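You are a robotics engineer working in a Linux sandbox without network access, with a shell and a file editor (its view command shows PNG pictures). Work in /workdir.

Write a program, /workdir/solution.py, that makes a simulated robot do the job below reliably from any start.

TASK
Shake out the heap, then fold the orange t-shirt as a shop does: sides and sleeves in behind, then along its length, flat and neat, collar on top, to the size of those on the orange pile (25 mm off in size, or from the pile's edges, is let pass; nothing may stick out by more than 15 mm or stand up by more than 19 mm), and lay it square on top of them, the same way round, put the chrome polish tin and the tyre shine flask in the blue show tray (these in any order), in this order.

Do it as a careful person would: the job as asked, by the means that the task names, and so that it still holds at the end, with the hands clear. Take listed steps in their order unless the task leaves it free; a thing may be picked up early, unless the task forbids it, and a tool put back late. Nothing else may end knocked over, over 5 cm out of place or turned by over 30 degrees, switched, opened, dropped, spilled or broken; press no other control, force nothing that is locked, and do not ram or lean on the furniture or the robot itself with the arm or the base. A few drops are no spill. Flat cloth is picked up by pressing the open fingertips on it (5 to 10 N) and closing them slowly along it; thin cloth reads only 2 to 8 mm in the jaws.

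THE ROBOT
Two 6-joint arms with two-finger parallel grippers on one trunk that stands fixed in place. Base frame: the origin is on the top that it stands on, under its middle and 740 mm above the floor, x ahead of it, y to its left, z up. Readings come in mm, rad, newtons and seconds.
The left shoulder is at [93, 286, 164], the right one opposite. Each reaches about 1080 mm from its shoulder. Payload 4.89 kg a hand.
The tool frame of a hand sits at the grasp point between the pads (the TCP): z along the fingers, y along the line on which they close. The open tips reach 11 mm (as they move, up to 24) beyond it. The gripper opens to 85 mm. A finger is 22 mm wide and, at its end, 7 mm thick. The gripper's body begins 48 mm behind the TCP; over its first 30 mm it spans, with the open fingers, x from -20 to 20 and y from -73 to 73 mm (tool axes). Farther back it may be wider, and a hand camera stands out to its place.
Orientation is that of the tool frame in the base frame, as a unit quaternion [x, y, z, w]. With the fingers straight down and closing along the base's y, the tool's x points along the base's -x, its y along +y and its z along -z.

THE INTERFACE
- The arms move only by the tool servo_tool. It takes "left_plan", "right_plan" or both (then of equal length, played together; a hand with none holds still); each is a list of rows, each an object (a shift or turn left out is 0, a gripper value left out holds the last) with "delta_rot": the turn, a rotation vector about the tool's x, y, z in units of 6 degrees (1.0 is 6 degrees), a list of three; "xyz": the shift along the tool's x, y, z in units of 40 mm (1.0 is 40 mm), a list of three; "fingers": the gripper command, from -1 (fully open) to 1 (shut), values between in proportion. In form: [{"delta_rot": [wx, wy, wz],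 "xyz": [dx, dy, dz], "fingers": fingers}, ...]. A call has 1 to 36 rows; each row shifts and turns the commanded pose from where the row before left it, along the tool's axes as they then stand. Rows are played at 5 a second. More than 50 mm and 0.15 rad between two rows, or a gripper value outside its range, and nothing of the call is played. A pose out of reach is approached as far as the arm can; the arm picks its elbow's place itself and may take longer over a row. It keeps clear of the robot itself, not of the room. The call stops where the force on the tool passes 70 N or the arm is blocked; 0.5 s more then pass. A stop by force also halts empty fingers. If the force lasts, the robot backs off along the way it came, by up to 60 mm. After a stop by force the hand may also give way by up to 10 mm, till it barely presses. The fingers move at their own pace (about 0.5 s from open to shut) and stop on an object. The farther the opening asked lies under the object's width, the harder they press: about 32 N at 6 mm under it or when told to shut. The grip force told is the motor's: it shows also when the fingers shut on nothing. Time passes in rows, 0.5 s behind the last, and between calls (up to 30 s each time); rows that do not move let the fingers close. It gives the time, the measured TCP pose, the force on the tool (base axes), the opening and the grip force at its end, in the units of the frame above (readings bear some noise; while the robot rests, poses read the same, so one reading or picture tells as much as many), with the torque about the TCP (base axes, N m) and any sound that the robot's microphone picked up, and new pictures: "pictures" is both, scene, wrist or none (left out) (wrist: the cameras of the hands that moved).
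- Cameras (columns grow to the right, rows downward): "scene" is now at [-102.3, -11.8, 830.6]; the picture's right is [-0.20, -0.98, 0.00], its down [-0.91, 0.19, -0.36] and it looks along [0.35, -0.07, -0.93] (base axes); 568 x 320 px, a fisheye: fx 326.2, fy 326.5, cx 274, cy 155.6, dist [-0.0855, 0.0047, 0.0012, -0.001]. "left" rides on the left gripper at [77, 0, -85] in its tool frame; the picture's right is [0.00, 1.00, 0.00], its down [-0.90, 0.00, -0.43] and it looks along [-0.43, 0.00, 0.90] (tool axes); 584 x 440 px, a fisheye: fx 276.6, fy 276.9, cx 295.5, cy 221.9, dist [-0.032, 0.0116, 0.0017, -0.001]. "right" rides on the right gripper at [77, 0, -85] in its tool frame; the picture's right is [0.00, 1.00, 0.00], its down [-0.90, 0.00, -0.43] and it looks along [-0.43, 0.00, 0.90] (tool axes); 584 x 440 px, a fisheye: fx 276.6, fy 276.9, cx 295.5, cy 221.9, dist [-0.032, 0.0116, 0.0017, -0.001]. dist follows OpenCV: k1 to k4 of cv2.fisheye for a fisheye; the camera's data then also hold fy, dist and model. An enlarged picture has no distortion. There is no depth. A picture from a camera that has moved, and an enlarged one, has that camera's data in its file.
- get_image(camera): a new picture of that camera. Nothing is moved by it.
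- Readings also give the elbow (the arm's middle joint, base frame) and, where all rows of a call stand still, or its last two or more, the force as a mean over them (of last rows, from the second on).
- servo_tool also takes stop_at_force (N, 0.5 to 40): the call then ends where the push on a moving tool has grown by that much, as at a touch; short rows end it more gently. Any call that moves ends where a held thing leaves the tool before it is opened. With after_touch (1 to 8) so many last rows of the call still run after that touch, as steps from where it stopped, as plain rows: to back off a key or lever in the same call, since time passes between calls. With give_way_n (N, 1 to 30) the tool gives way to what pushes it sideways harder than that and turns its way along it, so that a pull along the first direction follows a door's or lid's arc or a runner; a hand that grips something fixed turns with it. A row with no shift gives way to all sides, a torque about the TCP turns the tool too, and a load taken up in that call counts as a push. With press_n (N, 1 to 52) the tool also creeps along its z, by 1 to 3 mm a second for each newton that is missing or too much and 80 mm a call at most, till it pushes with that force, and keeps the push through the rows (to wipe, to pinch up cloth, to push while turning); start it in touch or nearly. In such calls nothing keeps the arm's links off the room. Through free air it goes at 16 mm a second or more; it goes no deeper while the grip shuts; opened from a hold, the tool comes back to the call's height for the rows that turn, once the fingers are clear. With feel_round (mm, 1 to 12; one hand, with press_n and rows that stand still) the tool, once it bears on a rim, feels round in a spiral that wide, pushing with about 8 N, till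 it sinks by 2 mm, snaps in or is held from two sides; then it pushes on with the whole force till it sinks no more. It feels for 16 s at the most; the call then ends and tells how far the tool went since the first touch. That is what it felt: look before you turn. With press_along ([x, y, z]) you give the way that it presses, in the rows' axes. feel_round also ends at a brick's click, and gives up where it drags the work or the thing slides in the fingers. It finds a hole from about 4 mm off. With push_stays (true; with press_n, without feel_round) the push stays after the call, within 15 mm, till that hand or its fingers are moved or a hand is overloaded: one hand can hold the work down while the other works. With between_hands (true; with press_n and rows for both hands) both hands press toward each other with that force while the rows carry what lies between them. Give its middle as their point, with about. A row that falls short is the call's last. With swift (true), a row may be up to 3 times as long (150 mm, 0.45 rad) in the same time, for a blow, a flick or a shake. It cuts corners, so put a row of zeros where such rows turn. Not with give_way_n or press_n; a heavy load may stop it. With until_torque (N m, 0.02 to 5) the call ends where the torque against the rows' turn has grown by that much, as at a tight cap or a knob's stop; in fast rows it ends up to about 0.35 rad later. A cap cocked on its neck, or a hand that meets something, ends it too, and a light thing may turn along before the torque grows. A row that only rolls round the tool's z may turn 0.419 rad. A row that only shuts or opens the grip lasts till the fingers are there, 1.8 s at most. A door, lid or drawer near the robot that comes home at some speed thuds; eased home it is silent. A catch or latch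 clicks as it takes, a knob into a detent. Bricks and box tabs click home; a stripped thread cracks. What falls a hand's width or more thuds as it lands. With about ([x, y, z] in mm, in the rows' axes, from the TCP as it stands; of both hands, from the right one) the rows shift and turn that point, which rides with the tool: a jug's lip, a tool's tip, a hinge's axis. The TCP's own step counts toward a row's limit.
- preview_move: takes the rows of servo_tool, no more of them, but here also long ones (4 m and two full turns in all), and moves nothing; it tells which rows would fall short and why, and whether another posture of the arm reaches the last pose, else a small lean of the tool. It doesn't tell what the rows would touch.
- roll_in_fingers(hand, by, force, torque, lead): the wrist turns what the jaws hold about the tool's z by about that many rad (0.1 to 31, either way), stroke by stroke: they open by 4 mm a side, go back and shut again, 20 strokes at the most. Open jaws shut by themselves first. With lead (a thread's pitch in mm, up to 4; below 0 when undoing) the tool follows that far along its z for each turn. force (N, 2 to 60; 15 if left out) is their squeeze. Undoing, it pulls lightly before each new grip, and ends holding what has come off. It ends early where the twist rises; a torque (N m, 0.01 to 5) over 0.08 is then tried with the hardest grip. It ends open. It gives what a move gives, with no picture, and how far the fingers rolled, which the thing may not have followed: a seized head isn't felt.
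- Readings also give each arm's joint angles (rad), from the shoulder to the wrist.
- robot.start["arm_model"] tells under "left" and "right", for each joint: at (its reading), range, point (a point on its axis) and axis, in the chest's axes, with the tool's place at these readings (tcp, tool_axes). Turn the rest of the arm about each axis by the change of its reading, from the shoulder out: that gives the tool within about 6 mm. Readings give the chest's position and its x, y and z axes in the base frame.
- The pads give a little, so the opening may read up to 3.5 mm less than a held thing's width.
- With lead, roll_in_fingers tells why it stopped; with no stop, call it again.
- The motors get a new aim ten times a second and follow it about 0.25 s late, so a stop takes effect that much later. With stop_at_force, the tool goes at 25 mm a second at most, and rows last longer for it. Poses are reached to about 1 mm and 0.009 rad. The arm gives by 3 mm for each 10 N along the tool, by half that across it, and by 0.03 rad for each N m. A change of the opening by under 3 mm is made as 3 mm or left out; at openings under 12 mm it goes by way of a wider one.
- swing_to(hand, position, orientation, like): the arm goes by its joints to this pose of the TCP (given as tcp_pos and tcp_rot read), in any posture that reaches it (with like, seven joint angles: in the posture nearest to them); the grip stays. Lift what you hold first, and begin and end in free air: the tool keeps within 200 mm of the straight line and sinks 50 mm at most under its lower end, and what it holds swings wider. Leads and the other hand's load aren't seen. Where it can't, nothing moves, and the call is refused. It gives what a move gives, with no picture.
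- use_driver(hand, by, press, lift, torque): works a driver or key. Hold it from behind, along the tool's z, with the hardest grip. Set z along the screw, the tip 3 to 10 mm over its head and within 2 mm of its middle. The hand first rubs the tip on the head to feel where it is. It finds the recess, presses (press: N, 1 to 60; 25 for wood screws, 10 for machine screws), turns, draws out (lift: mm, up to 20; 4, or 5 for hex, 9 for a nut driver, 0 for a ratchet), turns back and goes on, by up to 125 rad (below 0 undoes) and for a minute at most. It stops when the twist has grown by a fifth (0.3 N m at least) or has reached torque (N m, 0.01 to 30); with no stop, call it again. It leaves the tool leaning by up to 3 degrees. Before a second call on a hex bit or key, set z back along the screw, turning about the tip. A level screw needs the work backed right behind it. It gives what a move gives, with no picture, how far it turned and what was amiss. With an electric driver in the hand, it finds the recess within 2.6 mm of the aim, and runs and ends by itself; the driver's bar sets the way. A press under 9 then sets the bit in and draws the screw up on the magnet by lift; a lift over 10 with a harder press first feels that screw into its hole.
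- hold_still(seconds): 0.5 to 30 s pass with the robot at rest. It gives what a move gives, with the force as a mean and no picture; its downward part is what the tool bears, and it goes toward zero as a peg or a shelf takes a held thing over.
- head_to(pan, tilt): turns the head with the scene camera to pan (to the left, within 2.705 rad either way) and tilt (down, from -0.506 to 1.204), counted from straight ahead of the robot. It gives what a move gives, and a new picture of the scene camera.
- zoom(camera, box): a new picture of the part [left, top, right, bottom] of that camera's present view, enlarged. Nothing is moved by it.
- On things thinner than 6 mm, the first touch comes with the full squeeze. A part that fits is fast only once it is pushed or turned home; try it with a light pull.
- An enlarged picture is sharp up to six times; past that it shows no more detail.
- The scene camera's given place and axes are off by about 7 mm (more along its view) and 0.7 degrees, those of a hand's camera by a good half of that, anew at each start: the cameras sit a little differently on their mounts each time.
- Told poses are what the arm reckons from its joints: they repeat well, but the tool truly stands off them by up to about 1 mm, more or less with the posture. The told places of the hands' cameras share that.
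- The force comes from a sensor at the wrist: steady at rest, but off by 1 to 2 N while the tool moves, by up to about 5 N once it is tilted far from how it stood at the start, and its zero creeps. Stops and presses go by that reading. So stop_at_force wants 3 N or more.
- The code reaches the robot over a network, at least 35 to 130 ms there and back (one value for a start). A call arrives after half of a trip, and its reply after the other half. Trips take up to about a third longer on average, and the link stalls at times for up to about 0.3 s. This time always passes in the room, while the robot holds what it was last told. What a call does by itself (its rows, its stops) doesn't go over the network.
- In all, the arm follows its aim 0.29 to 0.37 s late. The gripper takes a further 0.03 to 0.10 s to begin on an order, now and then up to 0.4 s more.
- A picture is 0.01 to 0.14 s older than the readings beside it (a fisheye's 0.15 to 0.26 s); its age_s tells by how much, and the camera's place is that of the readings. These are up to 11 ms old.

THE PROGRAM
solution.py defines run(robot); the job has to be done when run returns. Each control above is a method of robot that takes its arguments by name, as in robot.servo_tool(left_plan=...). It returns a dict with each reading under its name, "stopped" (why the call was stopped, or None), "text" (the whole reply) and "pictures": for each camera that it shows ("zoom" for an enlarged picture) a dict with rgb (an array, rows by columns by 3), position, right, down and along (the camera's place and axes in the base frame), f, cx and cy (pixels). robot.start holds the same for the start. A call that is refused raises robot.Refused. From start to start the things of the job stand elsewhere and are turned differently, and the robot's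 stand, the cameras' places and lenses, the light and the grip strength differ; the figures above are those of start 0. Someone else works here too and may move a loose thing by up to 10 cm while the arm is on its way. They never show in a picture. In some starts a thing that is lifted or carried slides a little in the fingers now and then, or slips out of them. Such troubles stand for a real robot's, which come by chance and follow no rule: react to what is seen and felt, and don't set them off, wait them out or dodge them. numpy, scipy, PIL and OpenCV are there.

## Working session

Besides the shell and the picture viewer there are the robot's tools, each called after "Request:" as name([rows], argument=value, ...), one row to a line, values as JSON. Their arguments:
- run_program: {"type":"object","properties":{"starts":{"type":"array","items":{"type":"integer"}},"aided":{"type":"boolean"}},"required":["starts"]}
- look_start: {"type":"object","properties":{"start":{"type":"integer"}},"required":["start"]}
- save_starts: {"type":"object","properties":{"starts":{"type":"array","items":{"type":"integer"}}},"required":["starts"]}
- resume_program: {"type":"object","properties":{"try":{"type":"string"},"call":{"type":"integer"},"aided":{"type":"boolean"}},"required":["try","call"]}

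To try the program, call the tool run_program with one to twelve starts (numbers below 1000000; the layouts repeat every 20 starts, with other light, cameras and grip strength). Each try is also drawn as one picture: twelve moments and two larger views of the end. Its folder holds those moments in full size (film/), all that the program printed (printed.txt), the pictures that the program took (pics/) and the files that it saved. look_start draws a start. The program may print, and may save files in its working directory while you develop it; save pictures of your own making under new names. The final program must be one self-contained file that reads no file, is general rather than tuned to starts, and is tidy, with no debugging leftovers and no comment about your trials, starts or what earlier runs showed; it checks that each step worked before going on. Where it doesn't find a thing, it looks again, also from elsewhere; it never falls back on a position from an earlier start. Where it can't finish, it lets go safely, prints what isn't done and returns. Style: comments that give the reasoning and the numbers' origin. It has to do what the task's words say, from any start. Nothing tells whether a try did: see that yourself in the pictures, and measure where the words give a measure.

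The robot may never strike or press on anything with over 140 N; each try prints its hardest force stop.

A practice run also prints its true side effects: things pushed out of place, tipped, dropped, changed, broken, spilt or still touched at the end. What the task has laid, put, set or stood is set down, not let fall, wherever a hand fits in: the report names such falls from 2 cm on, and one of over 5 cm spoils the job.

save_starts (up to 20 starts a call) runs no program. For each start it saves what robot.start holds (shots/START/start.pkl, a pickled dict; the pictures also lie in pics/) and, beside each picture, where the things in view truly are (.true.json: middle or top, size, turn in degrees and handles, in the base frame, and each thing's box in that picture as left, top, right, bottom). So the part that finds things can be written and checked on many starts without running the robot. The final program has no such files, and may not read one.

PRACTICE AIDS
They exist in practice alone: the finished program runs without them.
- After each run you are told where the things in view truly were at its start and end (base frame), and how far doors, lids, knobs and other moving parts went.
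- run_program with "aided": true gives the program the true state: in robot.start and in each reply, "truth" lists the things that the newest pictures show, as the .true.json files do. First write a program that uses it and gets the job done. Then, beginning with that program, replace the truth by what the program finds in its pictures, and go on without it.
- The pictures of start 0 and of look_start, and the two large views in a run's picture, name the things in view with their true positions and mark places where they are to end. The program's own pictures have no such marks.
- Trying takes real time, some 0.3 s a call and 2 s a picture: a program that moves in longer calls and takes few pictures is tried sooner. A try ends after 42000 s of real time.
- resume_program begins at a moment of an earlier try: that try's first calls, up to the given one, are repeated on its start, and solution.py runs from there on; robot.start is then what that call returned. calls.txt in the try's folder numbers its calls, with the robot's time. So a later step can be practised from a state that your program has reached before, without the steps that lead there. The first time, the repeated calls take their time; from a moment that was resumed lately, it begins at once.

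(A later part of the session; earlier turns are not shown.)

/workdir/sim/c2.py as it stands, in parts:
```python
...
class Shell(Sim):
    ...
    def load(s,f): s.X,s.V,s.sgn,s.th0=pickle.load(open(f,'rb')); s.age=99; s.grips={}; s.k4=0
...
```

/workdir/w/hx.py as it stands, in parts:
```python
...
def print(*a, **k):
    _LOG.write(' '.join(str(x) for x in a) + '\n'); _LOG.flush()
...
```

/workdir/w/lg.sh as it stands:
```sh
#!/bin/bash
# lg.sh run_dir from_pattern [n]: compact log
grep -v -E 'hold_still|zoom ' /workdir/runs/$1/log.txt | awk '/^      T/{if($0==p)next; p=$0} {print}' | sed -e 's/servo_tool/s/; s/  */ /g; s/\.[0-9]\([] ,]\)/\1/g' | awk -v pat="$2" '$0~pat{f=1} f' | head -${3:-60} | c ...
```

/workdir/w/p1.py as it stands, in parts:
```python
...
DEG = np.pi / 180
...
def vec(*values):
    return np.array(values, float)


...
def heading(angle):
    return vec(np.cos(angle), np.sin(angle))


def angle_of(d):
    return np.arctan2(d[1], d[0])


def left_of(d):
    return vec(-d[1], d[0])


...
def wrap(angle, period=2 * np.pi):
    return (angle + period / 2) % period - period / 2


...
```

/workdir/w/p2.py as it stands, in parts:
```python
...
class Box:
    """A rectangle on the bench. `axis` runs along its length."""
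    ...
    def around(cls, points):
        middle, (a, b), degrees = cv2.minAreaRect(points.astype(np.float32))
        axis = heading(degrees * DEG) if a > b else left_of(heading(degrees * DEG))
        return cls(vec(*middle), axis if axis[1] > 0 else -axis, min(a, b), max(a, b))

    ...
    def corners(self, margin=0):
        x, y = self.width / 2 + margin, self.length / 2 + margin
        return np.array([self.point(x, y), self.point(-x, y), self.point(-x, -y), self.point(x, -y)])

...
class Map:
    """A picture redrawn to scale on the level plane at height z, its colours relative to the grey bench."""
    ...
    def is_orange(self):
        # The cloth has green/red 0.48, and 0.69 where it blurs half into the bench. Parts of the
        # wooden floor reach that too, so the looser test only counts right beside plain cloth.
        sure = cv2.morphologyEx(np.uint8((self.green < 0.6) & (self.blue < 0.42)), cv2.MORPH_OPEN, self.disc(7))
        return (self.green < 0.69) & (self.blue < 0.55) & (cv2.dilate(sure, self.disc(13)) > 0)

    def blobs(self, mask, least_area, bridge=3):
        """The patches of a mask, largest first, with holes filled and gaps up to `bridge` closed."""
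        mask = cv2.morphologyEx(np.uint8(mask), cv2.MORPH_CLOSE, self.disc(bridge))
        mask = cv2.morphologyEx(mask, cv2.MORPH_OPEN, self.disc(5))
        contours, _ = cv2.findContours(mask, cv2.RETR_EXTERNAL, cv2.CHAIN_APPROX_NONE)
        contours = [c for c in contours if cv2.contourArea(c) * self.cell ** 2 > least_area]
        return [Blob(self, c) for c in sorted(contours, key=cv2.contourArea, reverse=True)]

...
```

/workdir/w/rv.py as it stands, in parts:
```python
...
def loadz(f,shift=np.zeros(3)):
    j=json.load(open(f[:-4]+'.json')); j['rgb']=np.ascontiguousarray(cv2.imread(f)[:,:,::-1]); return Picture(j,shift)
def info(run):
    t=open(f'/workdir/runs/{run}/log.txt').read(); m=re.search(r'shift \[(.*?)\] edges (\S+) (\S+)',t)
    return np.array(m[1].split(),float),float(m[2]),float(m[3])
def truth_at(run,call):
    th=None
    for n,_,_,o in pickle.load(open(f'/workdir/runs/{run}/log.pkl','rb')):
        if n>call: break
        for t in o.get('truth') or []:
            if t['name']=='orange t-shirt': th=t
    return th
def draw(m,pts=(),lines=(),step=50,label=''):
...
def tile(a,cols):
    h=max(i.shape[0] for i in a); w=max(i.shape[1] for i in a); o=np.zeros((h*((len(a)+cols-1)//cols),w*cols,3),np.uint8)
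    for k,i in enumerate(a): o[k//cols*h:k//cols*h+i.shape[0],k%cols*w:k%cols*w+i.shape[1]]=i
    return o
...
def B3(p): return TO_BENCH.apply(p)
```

```bash
cd /workdir && for s in 0 17 7 1 18 6; do echo "--- $s"; grep -E '^shift|far_fold_site \(arr|-> far_fold|== slide_shirt|FORCED \[\[' -A0 runs/012_start$s/log.txt | cut -c1-170; bash w/lg.sh 012_start$s '== lay_face_down' 200 | awk '/== turn_packet/{exit} /^ T/{t=$0} /== (find_shirt)/{print t}'; done; bash w/lg.sh 012_start1 '== lay_face_down' 32
```

```text
--- 0
shift [-4.5 -1.5  0. ] edges -451.5 370.5 things_end 258 lane 483 Box([851.   14.5] 0.0deg 286x372)
--
  -> far_fold_site ([ 680.  -441.5], [0. 1.])
--
FORCED [[ 694.5  162.2]
--
== slide_shirt ([0. 1.], ([544.6 -25.8], [545.9  12.2]), (0, 0)) min 32.7
--
== slide_shirt ([0. 1.], ([546.7  -0.7], [547.3  13.4]), (0, 0)) min 35.4
--
== slide_shirt ([0.1 1. ], ([ 548.7 -187.8], [ 486.  -246.5], [ 486.  -246.5], [ 486.  -246.5], [ 486.  -246.5], [ 486.  -246.5], [ 486.  -246.5], [ 486.  -246.5], [ 486.
--
== slide_shirt ([ 0.3 -1. ], ([ 485.5 -246.2], [ 486.  -246.5], [ 486.  -246.5], [ 486.  -236.5]), (0, 0.0, -0.30613213005712264, -0.30613213005712264)) min 52.4
--
shift [-4.5 -1.5  0. ] edges -451.5 370.5 things_end 258 lane 483 Box([851.   14.5] 0.0deg 286x372)
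 T [[608, -444, 21], [290, -424, 6], [236, 112, 1], [489, 49, 9]] [575, 217, 2] 0.75 39.0
 T [[594, -441, 21], [497, -424, 15], [536, 91, 33], [480, 49, 6]] [566, 215, 2] 0.53 56.0
 T [[591, -414, 21], [496, -394, 15], [548, 112, 34], [482, 79, 5]] [569, 240, 2] 0.53 40.0
 T [[590, -407, 21], [495, -386, 15], [548, 121, 34], [482, 88, 5]] [569, 248, 2] 0.53 40.0
 T [[587, -173, 24], [475, -141, 12], [556, -137, 33], [484, -169, 5]] [580, -6, 2] 0.32 49.0
--- 17
shift [-1.5 -1.5  0. ] edges -495.0 327.0 things_end 242 lane 446 Box([813.9 -28.2] -6.6deg 286x372)
--
  -> far_fold_site ([ 640. -475.], [-0.1  1. ])
--
FORCED [[ 610.5  122.5]
--
== slide_shirt ([-0.  1.], ([471.2 -64.6], [469.6 -31.2]), (0, 0)) min 34.9
--
== slide_shirt ([-0.  1.], ([470.3 -46.8], [469.7 -34.4]), (0, 0)) min 39.0
--
== slide_shirt ([-0.1  1. ], ([ 471.8 -238.2], [ 469.5 -335. ], [ 469.5 -335. ], [ 469.5 -335. ], [ 469.5 -335. ], [ 469.5 -335. ], [ 469.5 -335. ], [ 469.5 -335. ], [ 46
--
shift [-1.5 -1.5  0. ] edges -495.0 327.0 things_end 242 lane 446 Box([813.9 -28.2] -6.6deg 286x372)
 T [[566, -489, 17], [258, -484, 10], [140, 45, 1], [410, 10, 8]] [491, 173, 2] 0.75 41.0
 T [[556, -491, 18], [442, -465, 15], [497, 56, 30], [403, 7, 5]] [479, 170, 2] 0.54 40.0
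 T [[556, -469, 18], [438, -441, 15], [497, 78, 29], [404, 32, 5]] [478, 188, 2] 0.54 40.0
 T [[556, -462, 18], [438, -434, 15], [498, 83, 29], [404, 37, 5]] [476, 192, 2] 0.54 40.0
 T [[549, -177, 23], [428, -189, 10], [503, -173, 29], [407, -221, 5]] [485, -59, 2] 0.32 51.0
--- 7
shift [1. 1. 0.] edges -498.0 322.5 things_end 320 lane 557 Box([952.4 -28.5] 4.8deg 286x372)
--
  -> far_fold_site ([ 730. -458.], [0. 1.])
--
== slide_shirt ([0.1 1. ], ([603.8 -53.1], [604.4 -40.5]), (0, 0)) min 30.3
--
== slide_shirt ([-0.  1.], ([ 590.2 -245.5], [ 547.5 -253. ], [ 547.5 -253. ], [ 547.5 -253. ], [ 547.5 -253. ], [ 547.5 -253. ], [ 547.5 -253. ], [ 547.5 -253. ], [ 547.
--
== slide_shirt ([ 0.4 -0.9], ([ 551.3 -275.1], [ 547.5 -253. ], [ 547.5 -253. ], [ 547.5 -283. ]), (0, 0.0, -0.3962686713824207, -0.3962686713824207)) min 48.6
--
shift [1. 1. 0.] edges -498.0 322.5 things_end 320 lane 557 Box([952.4 -28.5] 4.8deg 286x372)
 T [[639, -450, 16], [366, -460, 9], [259, 64, 1], [573, 8, 7]] [607, 190, 2] 0.75 36.0
 T [[624, -450, 15], [520, -462, 20], [644, 36, 29], [570, 6, 5]] [604, 185, 2] 0.53 36.0
 T [[624, -445, 15], [515, -455, 20], [644, 42, 29], [570, 14, 5]] [605, 190, 2] 0.53 36.0
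 T [[622, -233, 22], [532, -163, 10], [624, -218, 29], [549, -246, 5]] [581, -66, 2] 0.32 47.0
--- 1
shift [ 0.5 -1.   0. ] edges -501.0 318.0 things_end 272 lane 506 Box([924.7  -0.3] 14.0deg 286x372)
--
  -> far_fold_site ([ 710. -461.], [0. 1.])
--
FORCED [[ 727.5  143.5]
--
== slide_shirt ([0. 1.], ([ 572. -244.], [ 499.5 -256. ], [ 499.5 -256. ], [ 499.5 -256. ], [ 499.5 -256. ], [ 499.5 -256. ], [ 499.5 -256. ], [ 499.5 -256. ], [ 499.5 -2
--
shift [ 0.5 -1.   0. ] edges -501.0 318.0 things_end 272 lane 506 Box([924.7  -0.3] 14.0deg 286x372)
 T [[653, -466, 5], [322, -436, 10], [245, 91, 1], [521, 45, 8]] [599, 199, 2] 0.76 40.0
 T [[641, -470, 7], [503, -431, 18], [595, 66, 20], [517, 43, 6]] [594, 197, 2] 0.56 38.0
 T [[660, -180, 15], [520, -187, 10], [591, -194, 19], [512, -218, 5]] [590, -62, 2] 0.32 44.0
--- 18
shift [-5. -4.  0.] edges -498.0 325.5 things_end 338 lane 530 Box([914.6  -6.8] -17.2deg 286x372)
--
  -> far_fold_site ([ 730. -438.], [-0.1  1. ])
--
== slide_shirt ([-0.1  1. ], ([ 563.6 -239.4], [ 565.5 -313. ], [ 565.5 -313. ], [ 565.5 -313. ], [ 565.5 -313. ], [ 565.5 -313. ], [ 565.5 -313. ], [ 565.5 -313. ], [ 56
--
== slide_shirt ([ 0.3 -1. ], ([ 563.3 -291. ], [ 565.5 -313. ], [ 565.5 -313. ], [ 565.5 -283. ]), (0, 0.0, -0.2828654592808799, -0.2828654592808799)) min 46.0
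--
shift [-5. -4.  0.] edges -498.0 325.5 things_end 338 lane 530 Box([914.6  -6.8] -17.2deg 286x372)
 T [[631, -446, 22], [350, -480, 2], [209, 19, 1], [484, 40, 6]] [518, 201, 2] 0.76 37.0
 T [[611, -438, 18], [510, -456, 20], [520, 54, 22], [481, 37, 5]] [512, 197, 2] 0.55 37.0
 T [[582, -161, 18], [499, -177, 10], [551, -210, 21], [513, -225, 5]] [547, -64, 2] 0.32 45.0
--- 6
shift [4.5 0.5 0. ] edges -496.5 321.0 things_end 296 lane 553 Box([954.4 -10.6] 0.0deg 286x372)
--
  -> far_fold_site ([ 730.  -456.5], [0. 1.])
--
== slide_shirt ([-0.  1.], ([ 570.3 -234. ], [ 523.5 -251.5], [ 523.5 -251.5], [ 523.5 -251.5], [ 523.5 -251.5], [ 523.5 -251.5], [ 523.5 -251.5], [ 523.5 -251.5], [ 523.
--
== slide_shirt ([ 0.7 -0.8], ([ 539.1 -290.7], [ 523.5 -251.5], [ 523.5 -251.5], [ 523.5 -251.5], [ 523.5 -281.5]), (0, 0.0, -0.375718387083629, -0.751436774167258, -0.75
--
shift [4.5 0.5 0. ] edges -496.5 321.0 things_end 296 lane 553 Box([954.4 -10.6] 0.0deg 286x372)
 T [[627, -442, 16], [376, -453, 11], [274, 62, 1], [555, 43, 7]] [608, 195, 2] 0.74 43.0
 T [[617, -441, 15], [511, -447, 18], [636, 40, 31], [549, 41, 5]] [600, 192, 2] 0.51 42.0
 T [[668, -186, 16], [533, -164, 16], [600, -207, 30], [511, -210, 5]] [559, -57, 2] 0.31 57.0
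== lay_face_down ([580 51], [ 396 -450], [0 0]) min 16.4
 29 s 6 wall 2 t=56 | L [578 52 56] y-117 l0 w44 g0 F[ 0 -0 0] | R [ 396 -448 55] y90 l0 w45 g0 F[-0 -0 0] 
 30 s 2 wall 16 t=57 | L [580 51 2] y-117 l0 w45 g0 F[-0 0 4] | R [ 395 -450 1] y90 l0 w45 g0 F[ 0 -0 0] 
 T [[390, -469, 2], [439, -107, 2], [612, -265, 29], [355, 47, 1]] [700, 7, 27] 0.41 58.0
 31 s 5 wall 214 t=64 | L [580 51 2. ] y-117 l0 w4 g13 F[-1 0 8] | R [ 397. -450 -0] y90 l0 w3 g19 F[0 0 2] 
 T [[397, -470, 5], [439, -107, 2], [624, -262, 27], [372, 54, 1]] [677, 22, 28] 0.39 57.0
== far_fold_site () min 20.3
 -> far_fold_site ([ 710. -461.], [0. 1.])
 32 s 18 wall 141 t=68 | L [318 143 381] y-89 l29 w3 g21 F[ 1 0 -0] | R [ 324 -450 457] y89 l0 w3 g19 F[ 0 0 -0] 
 T [[325, -470, 463], [317, -452, 44], [214, 62, 1], [314, 31, 202]] [310, 171, 273] 0.16 482.0
 T [[325, -470, 463], [320, -452, 45], [214, 62, 1], [308, 32, 202]] [312, 170, 273] 0.16 482.0
 34 s 22 wall 134 t=74 | L [710 148 61] y-90 l0 w39 g0 F[ 0 0 -0] | R [ 653 -448 63] y90 l3 w40 g0 F[ 0 0 -0] 
 T [[653, -466, 5], [322, -436, 10], [245, 91, 1], [521, 45, 8]] [599, 199, 2] 0.76 40.0
== find_shirt () min 24.9
 35 s 7 wall 13 t=77 | L [ 459 -131. 618] y0 l0 w85 g0 F[ 1. -0 0. ] | R [ 60 -479 390] y44 l0 w84 g0 F[ 0 0 -0] 
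 T [[652, -465, 5], [322, -436, 10], [245, 91, 1], [521, 45, 8]] [599, 199, 2] 0.76 40.0
 -> find_shirt Blob(Box([ 477 -121. ] -1.1deg 497x691) area 264215 fill 0.77)
print None collar [array([606. , 213]), array([0, 1. ])] chosen lay_face_down
as_folded Box([ 516 -117] 2.0deg 404x681) 74.65812870253558
FORCED [[ 727 143]
 [ 723. 81. ]
 [ 720. 18]
 [ 717. -44. ]
 [ 717. -106]
 [ 718 -169. ]
 [ 718 -231]
 [ 720. -294. ]
 [ 718 -356]]
== fold_side (Blob(Box([ 477 -121. ] -1.1deg 497x691) area 264215 fill 0.77), [ 720. -106], [0. 1.], [232 75], [ 322 -434]) min 25.2
 39 s 6 wall 2 t=81 | L [254 81 59] y-115 l17 w45 g0 F[ 1 1 -0] | R [ 335 -421 55] y89 l0 w44 g0 F[0 0 0] 
 40 s 2 wall 13 t=83 | L [255 83 5] y-115 l18 w45 g0 F[1 1 2] | R [ 336. -422 2] y89 l0 w45 g0 F[0 0 3] 
 T [[652, -465, 5], [325, -436, 11], [245, 91, 1], [521, 45, 8]] [599, 199, 2] 0.76 40.0
```

```bash
cd /workdir && cat w/dry.py | head -70; cat sim/k6.py; cat sim/ops.py | head -60; ls runs/012_start1/pics | head -40
```

```text
# kinematic dry run of the rehearsal: a fake robot that follows the rows with IK
import sys,pickle,os,numpy as np
from scipy.spatial.transform import Rotation as Rot
os.makedirs('/tmp/dry',exist_ok=True); os.chdir('/tmp/dry')
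K={}; exec(open('/workdir/w/lib0.py').read().replace("'log.txt'","'x.txt'"),K)
S={}; exec(''.join(open(f'/workdir/w/{n}.py').read() for n in ('p1','p2','p3','hx','r1')),S); globals().update({k:v for k,v in S.items() if k!='print' and not k.startswith('__')})
C={'__name__':'c'}; exec(open('/workdir/w/clear.py').read(),C)
class Fake:
    Refused=KeyError
    def __init__(s,n):
        s.start=pickle.load(open(f'/workdir/shots/{n}/start.pkl','rb')); s.st={k:v for k,v in s.start.items() if k not in('pictures','text')}
        s.arm={h:K['Arm'](s.start['arm_model'][h],np.array(s.start['chest position'])) for h in('left','right')}
        s.q={h:s.arm[h].at.copy() for h in s.arm}; s.t=0
    def servo_tool(s,left_plan=None,right_plan=None,swift=False,**k):
        Q={h:[s.q[h]] for h in s.q}
        for h,pl in(('left',left_plan),('right',right_plan)):
            if not pl: continue
            p=np.array(s.st[h+'_tcp_pos']); R=Rot.from_quat(s.st[h+'_tcp_rot'])
            for i,r in enumerate(pl):
                d=np.array(r['xyz'])*40; w=np.array(r['delta_rot'])*np.radians(6); f=3 if swift else 1
                assert np.linalg.norm(d)<=50*f and np.linalg.norm(w)<=.15*f,(d,w)
                p=p+R.apply(d); R=R*Rot.from_rotvec(w); q=s.arm[h].ik(p,R,s.q[h])
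                if 'fingers' in r: s.st[h+'_grip_width']=max(3,(1-r['fingers'])*42.5)
                if q is None: S['print']('   IKFAIL',h,i,B3(p).round(),s.q[h].round(2))
                else:
                    if np.abs(q-s.q[h]).max()>0.7: S['print']('   JUMP',h,i,(q-s.q[h]).round(2))
                    s.q[h]=q
                Q[h].append(s.q[h])
            s.st[h+'_joint angles']=list(s.q[h]); s.st[h+'_tcp_pos']=list(p); s.st[h+'_tcp_rot']=list(R.as_quat())
        c=min((C['clearance'](Q['left'][min(i,len(Q['left'])-1)],Q['right'][min(i,len(Q['right'])-1)]),i) for i in range(max(map(len,Q.values()))))
        if c[0][0]<75: S['print']('   CLOSE %.0f %s %s'%c[0],'row',c[1],'of',len(left_plan or right_plan))
        s.t+=0.2*len(left_plan or right_plan)+.6; s.st['time_s']=round(s.t,1)
        return dict(s.st,text='',stopped=None)
LAY={1:(-495,275,921,4,14),0:(-445,258,850,21,0),3:(-395,337,941,70,-1),17:(-495,240,815,-23,-6),18:(-495,337,916,-4,-17),7:(-495,320,947,-23,4)}
class Heap:
    outline=np.array([[480.,-170],[600,-300],[650,-200]]); middle=np.array([600.,-230])
    def inward(s,p): return np.array([0.9,-0.43])
for n in map(int,sys.argv[1:]):
    S['print']('START',n); e,te,pu,pv,py=LAY[n]
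    job=Job(Logged(Fake(n))); job.notes=[]; job.right_edge=e; job.left_edge=e+810; job.things_end=te; job.home=job.pile=Box(vec(pu,pv),heading((90+py)*DEG),286,372); job.lane=(te+job.home.corners()[:,0].min())/2
    job.heap=Heap(); job.tray=Box(vec(187,-131),heading(117*DEG),130,170)
    def pic(h): raise Trouble('no picture')
    job.picture=pic
    sp=job.slide_pile
    def slide(goal): sp(goal); job.true=goal
    def fp(near,top=0,beside=None): job.withdraw(Pose(near+vec(17,0),440,0)); return job.true
    job.true=job.pile; job.slide_pile=slide; job.find_pile=fp
    rehearse(job,False)
from c2 import *
import sys
part=int(sys.argv[1]); t0=time.time(); s=make(**ENS[part])
s.load(f'B{part}.pkl'); top=s.X[:,1].max(); y0=s.at(0,0)[1]; xa,xb=edges(s,40)
g=press(s,{'R':np.array([xa+40,y0+20]),'L':np.array([xb-40,y0+20])},2,(12,20)); print(top,y0,g)
d=top-368-(y0+20); drag=290; f=d-drag
for y,z in [(-60,50),(f-.8*d,.55*d),(f-.3*d,.85*d),(f+.3*d,.85*d),(f+.75*d,.5*d),(f+d-25,25)]:
    path(s,g,[(y,z)]); print(round(y),round(z),'top',s.X[:,1].max().round(),'hem',s.at(0,0).round(),'min',s.X[:,1].min().round(),s.at(0,645).round()); s.draw('',az=90,el=3,c=(0,200,100))
s.release(); print('top',s.X[:,1].max().round(),'hem',s.at(0,0).round(),'min',s.X[:,1].min().round(),rep(s)); s.draw('',az=90,el=3,c=(0,200,100))
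pickle.dump(s.shots,open(f'/tmp/o{part}.pkl','wb')); print(time.time()-t0)
from cl import *
Z=np.array([0,0,1.]); X=np.array([1.,0,0]); Y=np.array([0,1.,0])
def tuck(s,sg,xf,w=40,H=225,over=30):
    L=s.at(sg*xf,612)[:2].copy(); R=s.at(sg*xf,15)[:2].copy(); L[0]=R[0]=s.at(0,300)[0]+sg*xf
    s.pinch({'L':(L,0),'R':(R,0)},w); o=sg*X; L=s.grips['L']['p']+5*Y; R=s.grips['R']['p']-5*Y
    two=lambda t,z:{'L':L+o*t+z*Z,'R':R+o*t+z*Z}
    s.move(two(-30,45)); s.move(two(-(H-35),H)); s.move(two(-20,30)); s.move(two(over,4)); s.release()
def edges(s,y):
    m=np.abs(s.X[:,1]-y)<12; return s.X[m,0].min(),s.X[m,0].max()
def arc(s,a,b,hf=0.42,n=8,speed=240,zend=6,rot=None):
    """a,b: hand->point; half-ellipse"""
    for i in range(1,n+1):
        t=np.pi*i/n
        s.move({h:a[h]+(b[h]-a[h])*(1-np.cos(t))/2+Z*(np.sin(t)*hf*np.linalg.norm(b[h]-a[h])+zend*i/n) for h in a},speed)
def side_over(s,sg,xf=139,loop=22):
    x0=s.at(0,300)[0]; tip=s.at(sg*335,505).copy(); hem=s.at(sg*215,14).copy()
    s.pinch({'L':(tip[:2],0),'R':(hem[:2],0)},40); a={h:s.grips[h]['p'].copy() for h in 'LR'}
    b={h:np.array([x0+sg*(2*xf+loop)-(a[h][0]-x0),a[h][1],a[h][2]]) for h in a}
    arc(s,a,b,zend=10); s.release()
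def press(s,spec,layers,r=(13,13),z0=0,depth=99):
    """press a patch flat and clamp it"""
    top=z0+1.5+(layers-1)*s.th+1; n=int(0.35/s.dt)
    for k in range(n):
        for p in spec.values():
            m=(np.abs(s.X[:,0]-p[0])<r[0]+4)&(np.abs(s.X[:,1]-p[1])<r[1]+4); c=top+max(0,40*(1-k/n*1.3))
            z=s.X[:,2]+s.V[:,2]*s.dt; o=m&(z>c); s.V[o,2]=np.maximum((c-s.X[o,2])/s.dt,-250); s.V[o,:2]*=0.5
        s.sub()
    for h,p in spec.items():
        i=np.where((np.abs(s.X[:,0]-p[0])<r[0])&(np.abs(s.X[:,1]-p[1])<r[1]))[0]; q=np.array([p[0],p[1],z0+1.5])
        s.grips[h]=dict(i=i,p=q,R=Rot.identity(),loc=s.X[i]-q,goal=s.X[i].copy())
    return {h:s.grips[h]['p'].copy() for h in spec}
def rx(d): return Rot.from_euler('x',d,degrees=True)
def ry(d): return Rot.from_euler('y',d,degrees=True)
000_left.json
000_left.png
000_right.json
000_right.png
000_scene.json
000_scene.png
001_scene.json
001_scene.png
004_zoom.json
004_zoom.png
008_zoom.json
008_zoom.png
012_zoom.json
012_zoom.png
015_zoom.json
015_zoom.png
016_zoom.json
016_zoom.png
025_zoom.json
025_zoom.png
034_zoom.json
034_zoom.png
035_zoom.json
035_zoom.png
042_zoom.json
042_zoom.png
047_zoom.json
047_zoom.png
048_zoom.json
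048_zoom.png
057_zoom.json
057_zoom.png
058_zoom.json
058_zoom.png
065_zoom.json
065_zoom.png
070_zoom.json
070_zoom.png
071_zoom.json
071_zoom.png
```

```bash
cd /workdir && cat > /tmp/pm.py <<'EOF'
exec(open('/workdir/w/rv.py').read())
ims=[]
for s in (0,1,17,18,6,7):
    run=f'012_start{s}'; sh,_,_=info(run); f=sorted(glob.glob(f'/workdir/runs/{run}/pics/*zoom.png'))[2]; P=loadz(f,sh)
    tr=[t for n,_,_,o in pickle.load(open(f'/workdir/runs/{run}/log.pkl','rb'))[:14] for t in o.get('truth') or [] if t['name']=='folded orange t-shirt']
    tr={round(t['centre'][2]):t for t in tr}
    m=Map(P,39,P.position[:2]+vec(60,0)-260,P.position[:2]+vec(60,0)+260,1); b=m.blobs(m.is_orange(),5e4)[0]
    print(s,P.position,'box',b.box.middle,round(angle_of(b.box.axis)/DEG-90,1),round(b.box.width),round(b.box.length),[(k,B3(t['centre']),t['yaw']-45,t['size']) for k,t in tr.items()])
    ls=[Box(B3(t['centre'])[:2],left_of(heading((t['yaw']-45)*DEG)),*t['size'][:2]).corners() for t in tr.values()]
    ims.append(draw(m,[],ls,100,run))
cv2.imwrite('/workdir/w/t.png',cv2.resize(tile(ims,3),None,fx=.85,fy=.85,interpolation=cv2.INTER_AREA))
EOF
python3 /tmp/pm.py; python3 -c "
import pickle
for n,_,_,o in pickle.load(open('/workdir/runs/012_start1/log.pkl','rb'))[85:92]:
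    for t in o.get('truth') or []:
        if 'shirt' in t['name']: print(n,t)
" | head -4
```

```text
0 [782.2  -1.6 534.9] box [850.7  14.4] 0.0 277 354 [(29, array([849.9,  21.2,  29. ]), 0.0, [286.0, 372.0, 20.0]), (10, array([855.6,  15.6,  10. ]), -3.0, [286.0, 372.0, 20.0])]
1 [857.7 -13.9 534. ] box [924.5  -0.2] 13.9 277 351 [(29, array([921.4,   3.5,  29. ]), 14.0, [286.0, 372.0, 20.0]), (10, array([927.7,  -0. ,  10. ]), 11.0, [286.0, 372.0, 20.0])]
17 [745.1 -40.5 532.5] box [814.4 -28.8] -6.3 277 352 [(29, array([815.3, -23.3,  29. ]), -6.0, [286.0, 372.0, 20.0]), (10, array([820.2, -29.7,  10. ]), -9.0, [286.0, 372.0, 20.0])]
18 [836.  -20.9 536.3] box [916.5  -9.1] -15.9 277 353 [(29, array([915.7,  -3.5,  29. ]), -17.0, [286.0, 372.0, 20.0]), (10, array([919.9, -10.6,  10. ]), -19.0, [286.0, 372.0, 20.0])]
6 [883.8 -16.7 533.9] box [953.8 -10.7] 0.0 276 352 [(29, array([951.8,  -4.2,  29. ]), 0.0, [286.0, 372.0, 20.0]), (10, array([957.4,  -9.9,  10. ]), -3.0, [286.0, 372.0, 20.0])]
7 [881.7 -35.  532.4] box [952.6 -28.1] 4.8 279 354 [(29, array([946.8, -23.3,  29. ]), 4.0, [286.0, 372.0, 20.0]), (10, array([953.2, -28.3,  10. ]), 1.0, [286.0, 372.0, 20.0])]
86 {'name': 'orange t-shirt', 'centre': [668.0, 556.0, 57.0], 'corners': [[622.0, 726.0, 54.0], [510.0, 475.0, 42.0], [732.0, 366.0, 34.0], [847.0, 638.0, 58.0]], 'top_z': 109.0, 'own_corners': [[527.0, 537.0, 46.0], [593.0, 641.0, 52.0], [588.0, 570.0, 57.0], [636.0, 619.0, 51.0]], 'lies_open': 0.22, 'neck': [676.0, 523.0, 72.0]}
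86 {'name': 'folded orange t-shirt', 'centre': [610.0, 578.0, 29.0], 'size': [286.0, 372.0, 20.0], 'yaw': 61.0, 'tilt': 0, 'foot_top_z': [20.0, 39.0]}
86 {'name': 'folded orange t-shirt', 'centre': [618.0, 580.0, 10.0], 'size': [286.0, 372.0, 20.0], 'yaw': 59.0, 'tilt': 0, 'foot_top_z': [0.0, 20.0]}
87 {'name': 'orange t-shirt', 'centre': [668.0, 556.0, 57.0], 'corners': [[622.0, 726.0, 54.0], [510.0, 475.0, 42.0], [732.0, 366.0, 34.0], [847.0, 638.0, 58.0]], 'top_z': 109.0, 'own_corners': [[527.0, 537.0, 46.0], [593.0, 641.0, 52.0], [588.0, 570.0, 57.0], [636.0, 619.0, 51.0]], 'lies_open': 0.22, 'neck': [676.0, 523.0, 72.0]}
```

View /workdir/w/t.png

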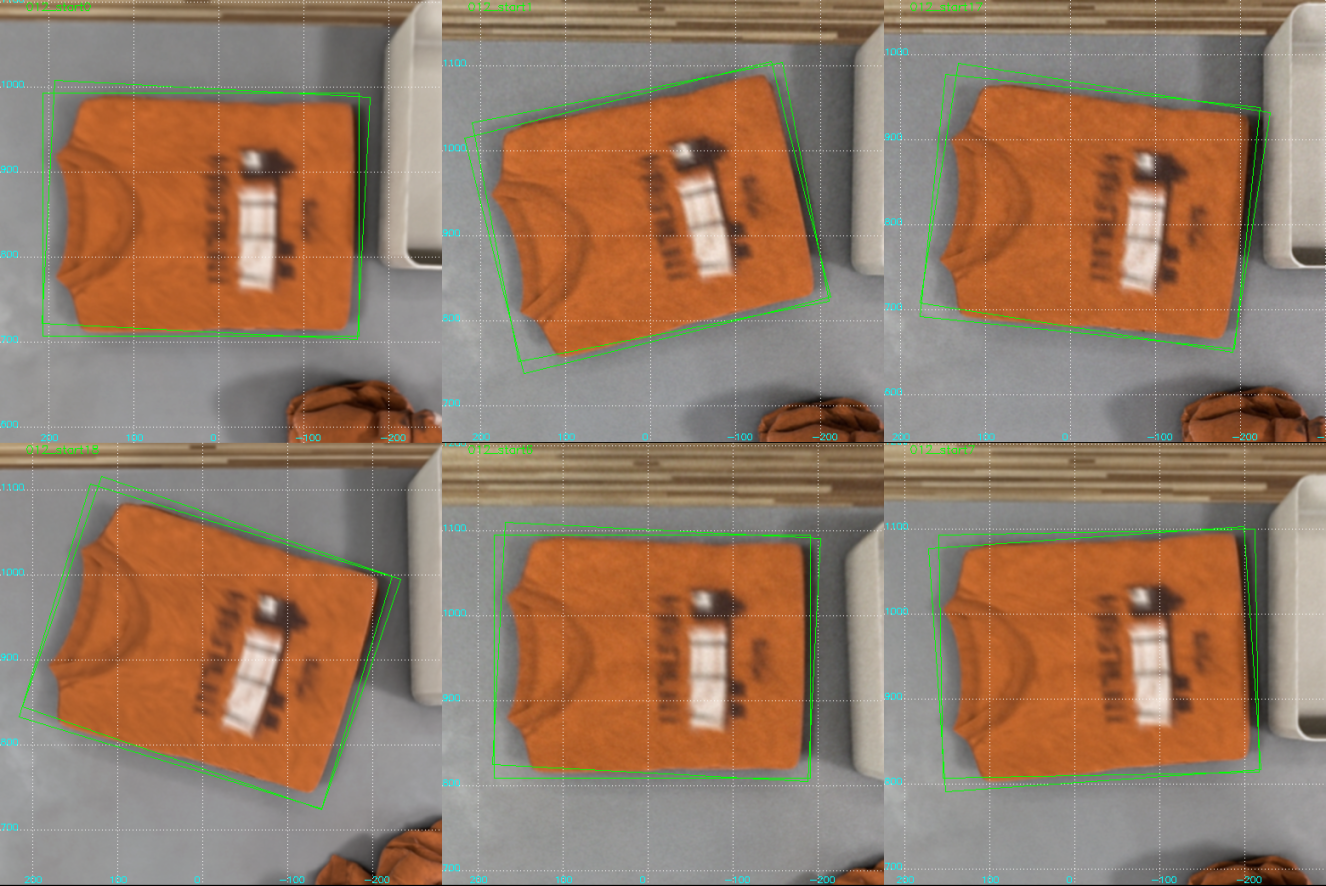

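```bash
cd /workdir && cat > w/cal.py <<'EOF'
# cal.py RUN starts...: measured boxes against the true rectangle at each look
exec(open('/workdir/w/rv.py').read())
def tbox(t):
    c=B3(np.array(t['corners']))[:,:2]; return Box.around(c)
def sb(b): return '%s %6.1f %dx%d'%(b.middle,wrap(angle_of(b.axis)-np.pi/2,np.pi)/DEG,round(b.width),round(b.length))
if __name__=='__main__':
  for s in sys.argv[2:]:
    run=f'{sys.argv[1]}_start{s}'; print('---',run); last=0; act=''
    for l in open(f'/workdir/runs/{run}/log.txt'):
        m=re.match(r'\s*(\d+) ',l)
        if m: last=int(m[1])
        m=re.match(r'== (shake_out|lay_face_down|fold_side|fold_hem|turn_packet|stack|put_down)',l)
        if m: act=m[1]
        if l.startswith('as_folded') and act not in('','lay_face_down'):
            t=truth_at(run,last); print('%-12s'%act,'true',sb(tbox(t)),'top',t['top_z'],'| seen',l[10:].strip()[:52])
EOF
python3 w/cal.py 012 0 1 17 18 6 7
```

```text
--- 012_start0
fold_side    true [ 532.7 -117.9]   -2.6 257x653 top 40.0 | seen Box([ 541.8 -105.8] -2.0deg 274x680) 13.017165933668
fold_hem     true [531.7 -90.6]   -3.1 258x653 top 40.0 | seen Box([543.5 -78.5] -2.4deg 273x675) 13.47137904559011
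fold_hem     true [531.3 -83.2]   -3.2 259x654 top 40.0 | seen Box([542.9 -70.1] -2.4deg 273x676) 12.68917069221338
fold_hem     true [ 554.7 -199.1]   -4.9 278x378 top 49.0 | seen Box([ 548.7 -187.8] -4.0deg 277x415) 9.5815778054886
turn_packet  true [ 478.4 -236.5]   16.6 266x382 top 48.0 | seen Box([ 485.5 -246.2] -163.1deg 268x404) 9.28942856359
turn_packet  true [ 476.7 -233.8]    4.3 268x383 top 47.0 | seen Box([ 484.3 -243.2] -175.2deg 266x403) 8.55476851140
--- 012_start1
fold_side    true [ 565.7 -135.1]   -2.0 257x664 top 38.0 | seen Box([ 572.  -121.5] -2.1deg 287x684) 8.5544314334811
fold_hem     true [ 574.3 -253.8]   -4.0 287x378 top 44.0 | seen Box([ 572. -244.] -1.3deg 289x417) 8.667599909710134
turn_packet  true [ 493.9 -274. ]    7.2 285x376 top 44.0 | seen Box([ 502.5 -285.8] -169.4deg 277x404) 12.1498212459
--- 012_start17
fold_side    true [ 467.6 -164.4]    1.9 256x659 top 40.0 | seen Box([ 474.9 -145.2] 2.6deg 280x681) 11.7686771705536
fold_hem     true [ 465.4 -143.3]    1.9 259x657 top 40.0 | seen Box([ 473.6 -124.7] 2.4deg 278x676) 11.8591447140769
fold_hem     true [ 464.  -137.8]    1.9 260x657 top 40.0 | seen Box([ 473.8 -120.9] 2.4deg 278x671) 12.2226492606763
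fold_hem     true [ 479.7 -248.7]    1.0 291x372 top 51.0 | seen Box([ 471.8 -238.2] 3.0deg 279x417) 8.21536303715845
turn_packet  true [ 452.1 -288.2]   11.0 292x362 top 53.0 | seen Box([ 470.5 -292.7] -163.5deg 268x404) 15.7034205289
--- 012_start18
fold_side    true [ 542. -138.]    5.7 281x648 top 37.0 | seen Box([ 542.8 -120.3] 6.3deg 282x679) 15.5446162357254
fold_hem     true [ 569.1 -253.6]    6.9 287x366 top 45.0 | seen Box([ 563.6 -239.4] 7.0deg 286x404) 9.44839510060248
turn_packet  true [ 552.1 -283.7]   12.9 292x360 top 44.0 | seen Box([ 563.3 -291. ] -164.4deg 279x396) 8.80966342746
turn_packet  true [ 558.6 -281.1]   -1.2 294x358 top 46.0 | seen Box([ 565.4 -289.5] -179.5deg 278x395) 8.35155313394
--- 012_start6
fold_side    true [ 601.3 -136.8]   -3.5 255x662 top 42.0 | seen Box([ 597.1 -119.4] -2.0deg 271x669) 10.007886917517
fold_hem     true [ 575.5 -239.5]   -2.6 279x367 top 57.0 | seen Box([ 570.3 -234. ] 1.2deg 282x409) 14.1859443452750
turn_packet  true [ 528.7 -292.8]   37.1 274x366 top 62.0 | seen Box([ 539.1 -290.7] -138.6deg 272x395) 9.38742296533
turn_packet  true [ 507.7 -274.4]    0.1 275x364 top 62.0 | seen Box([ 520.3 -280.3] -175.1deg 266x397) 10.9918106256
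--- 012_start7
fold_side    true [ 590.5 -148.2]   -2.7 252x651 top 36.0 | seen Box([ 599.7 -131. ] -3.0deg 272x675) 11.172626764709
fold_hem     true [ 588.7 -141.5]   -3.1 254x649 top 36.0 | seen Box([ 599.7 -124.6] -3.1deg 273x674) 9.7724213962480
fold_hem     true [ 587.  -256.9]   -2.9 280x365 top 47.0 | seen Box([ 590.2 -245.5] 0.2deg 284x408) 9.94888873488420
turn_packet  true [ 538.8 -263.8]   17.0 275x367 top 58.0 | seen Box([ 551.3 -275.1] -158.2deg 269x396) 17.4287005636
put_down     true [ 538.5 -262.7]   -1.6 274x369 top 55.0 | seen Box([ 548.4 -256.5] 4.6deg 254x387) 24.8568553413308
```

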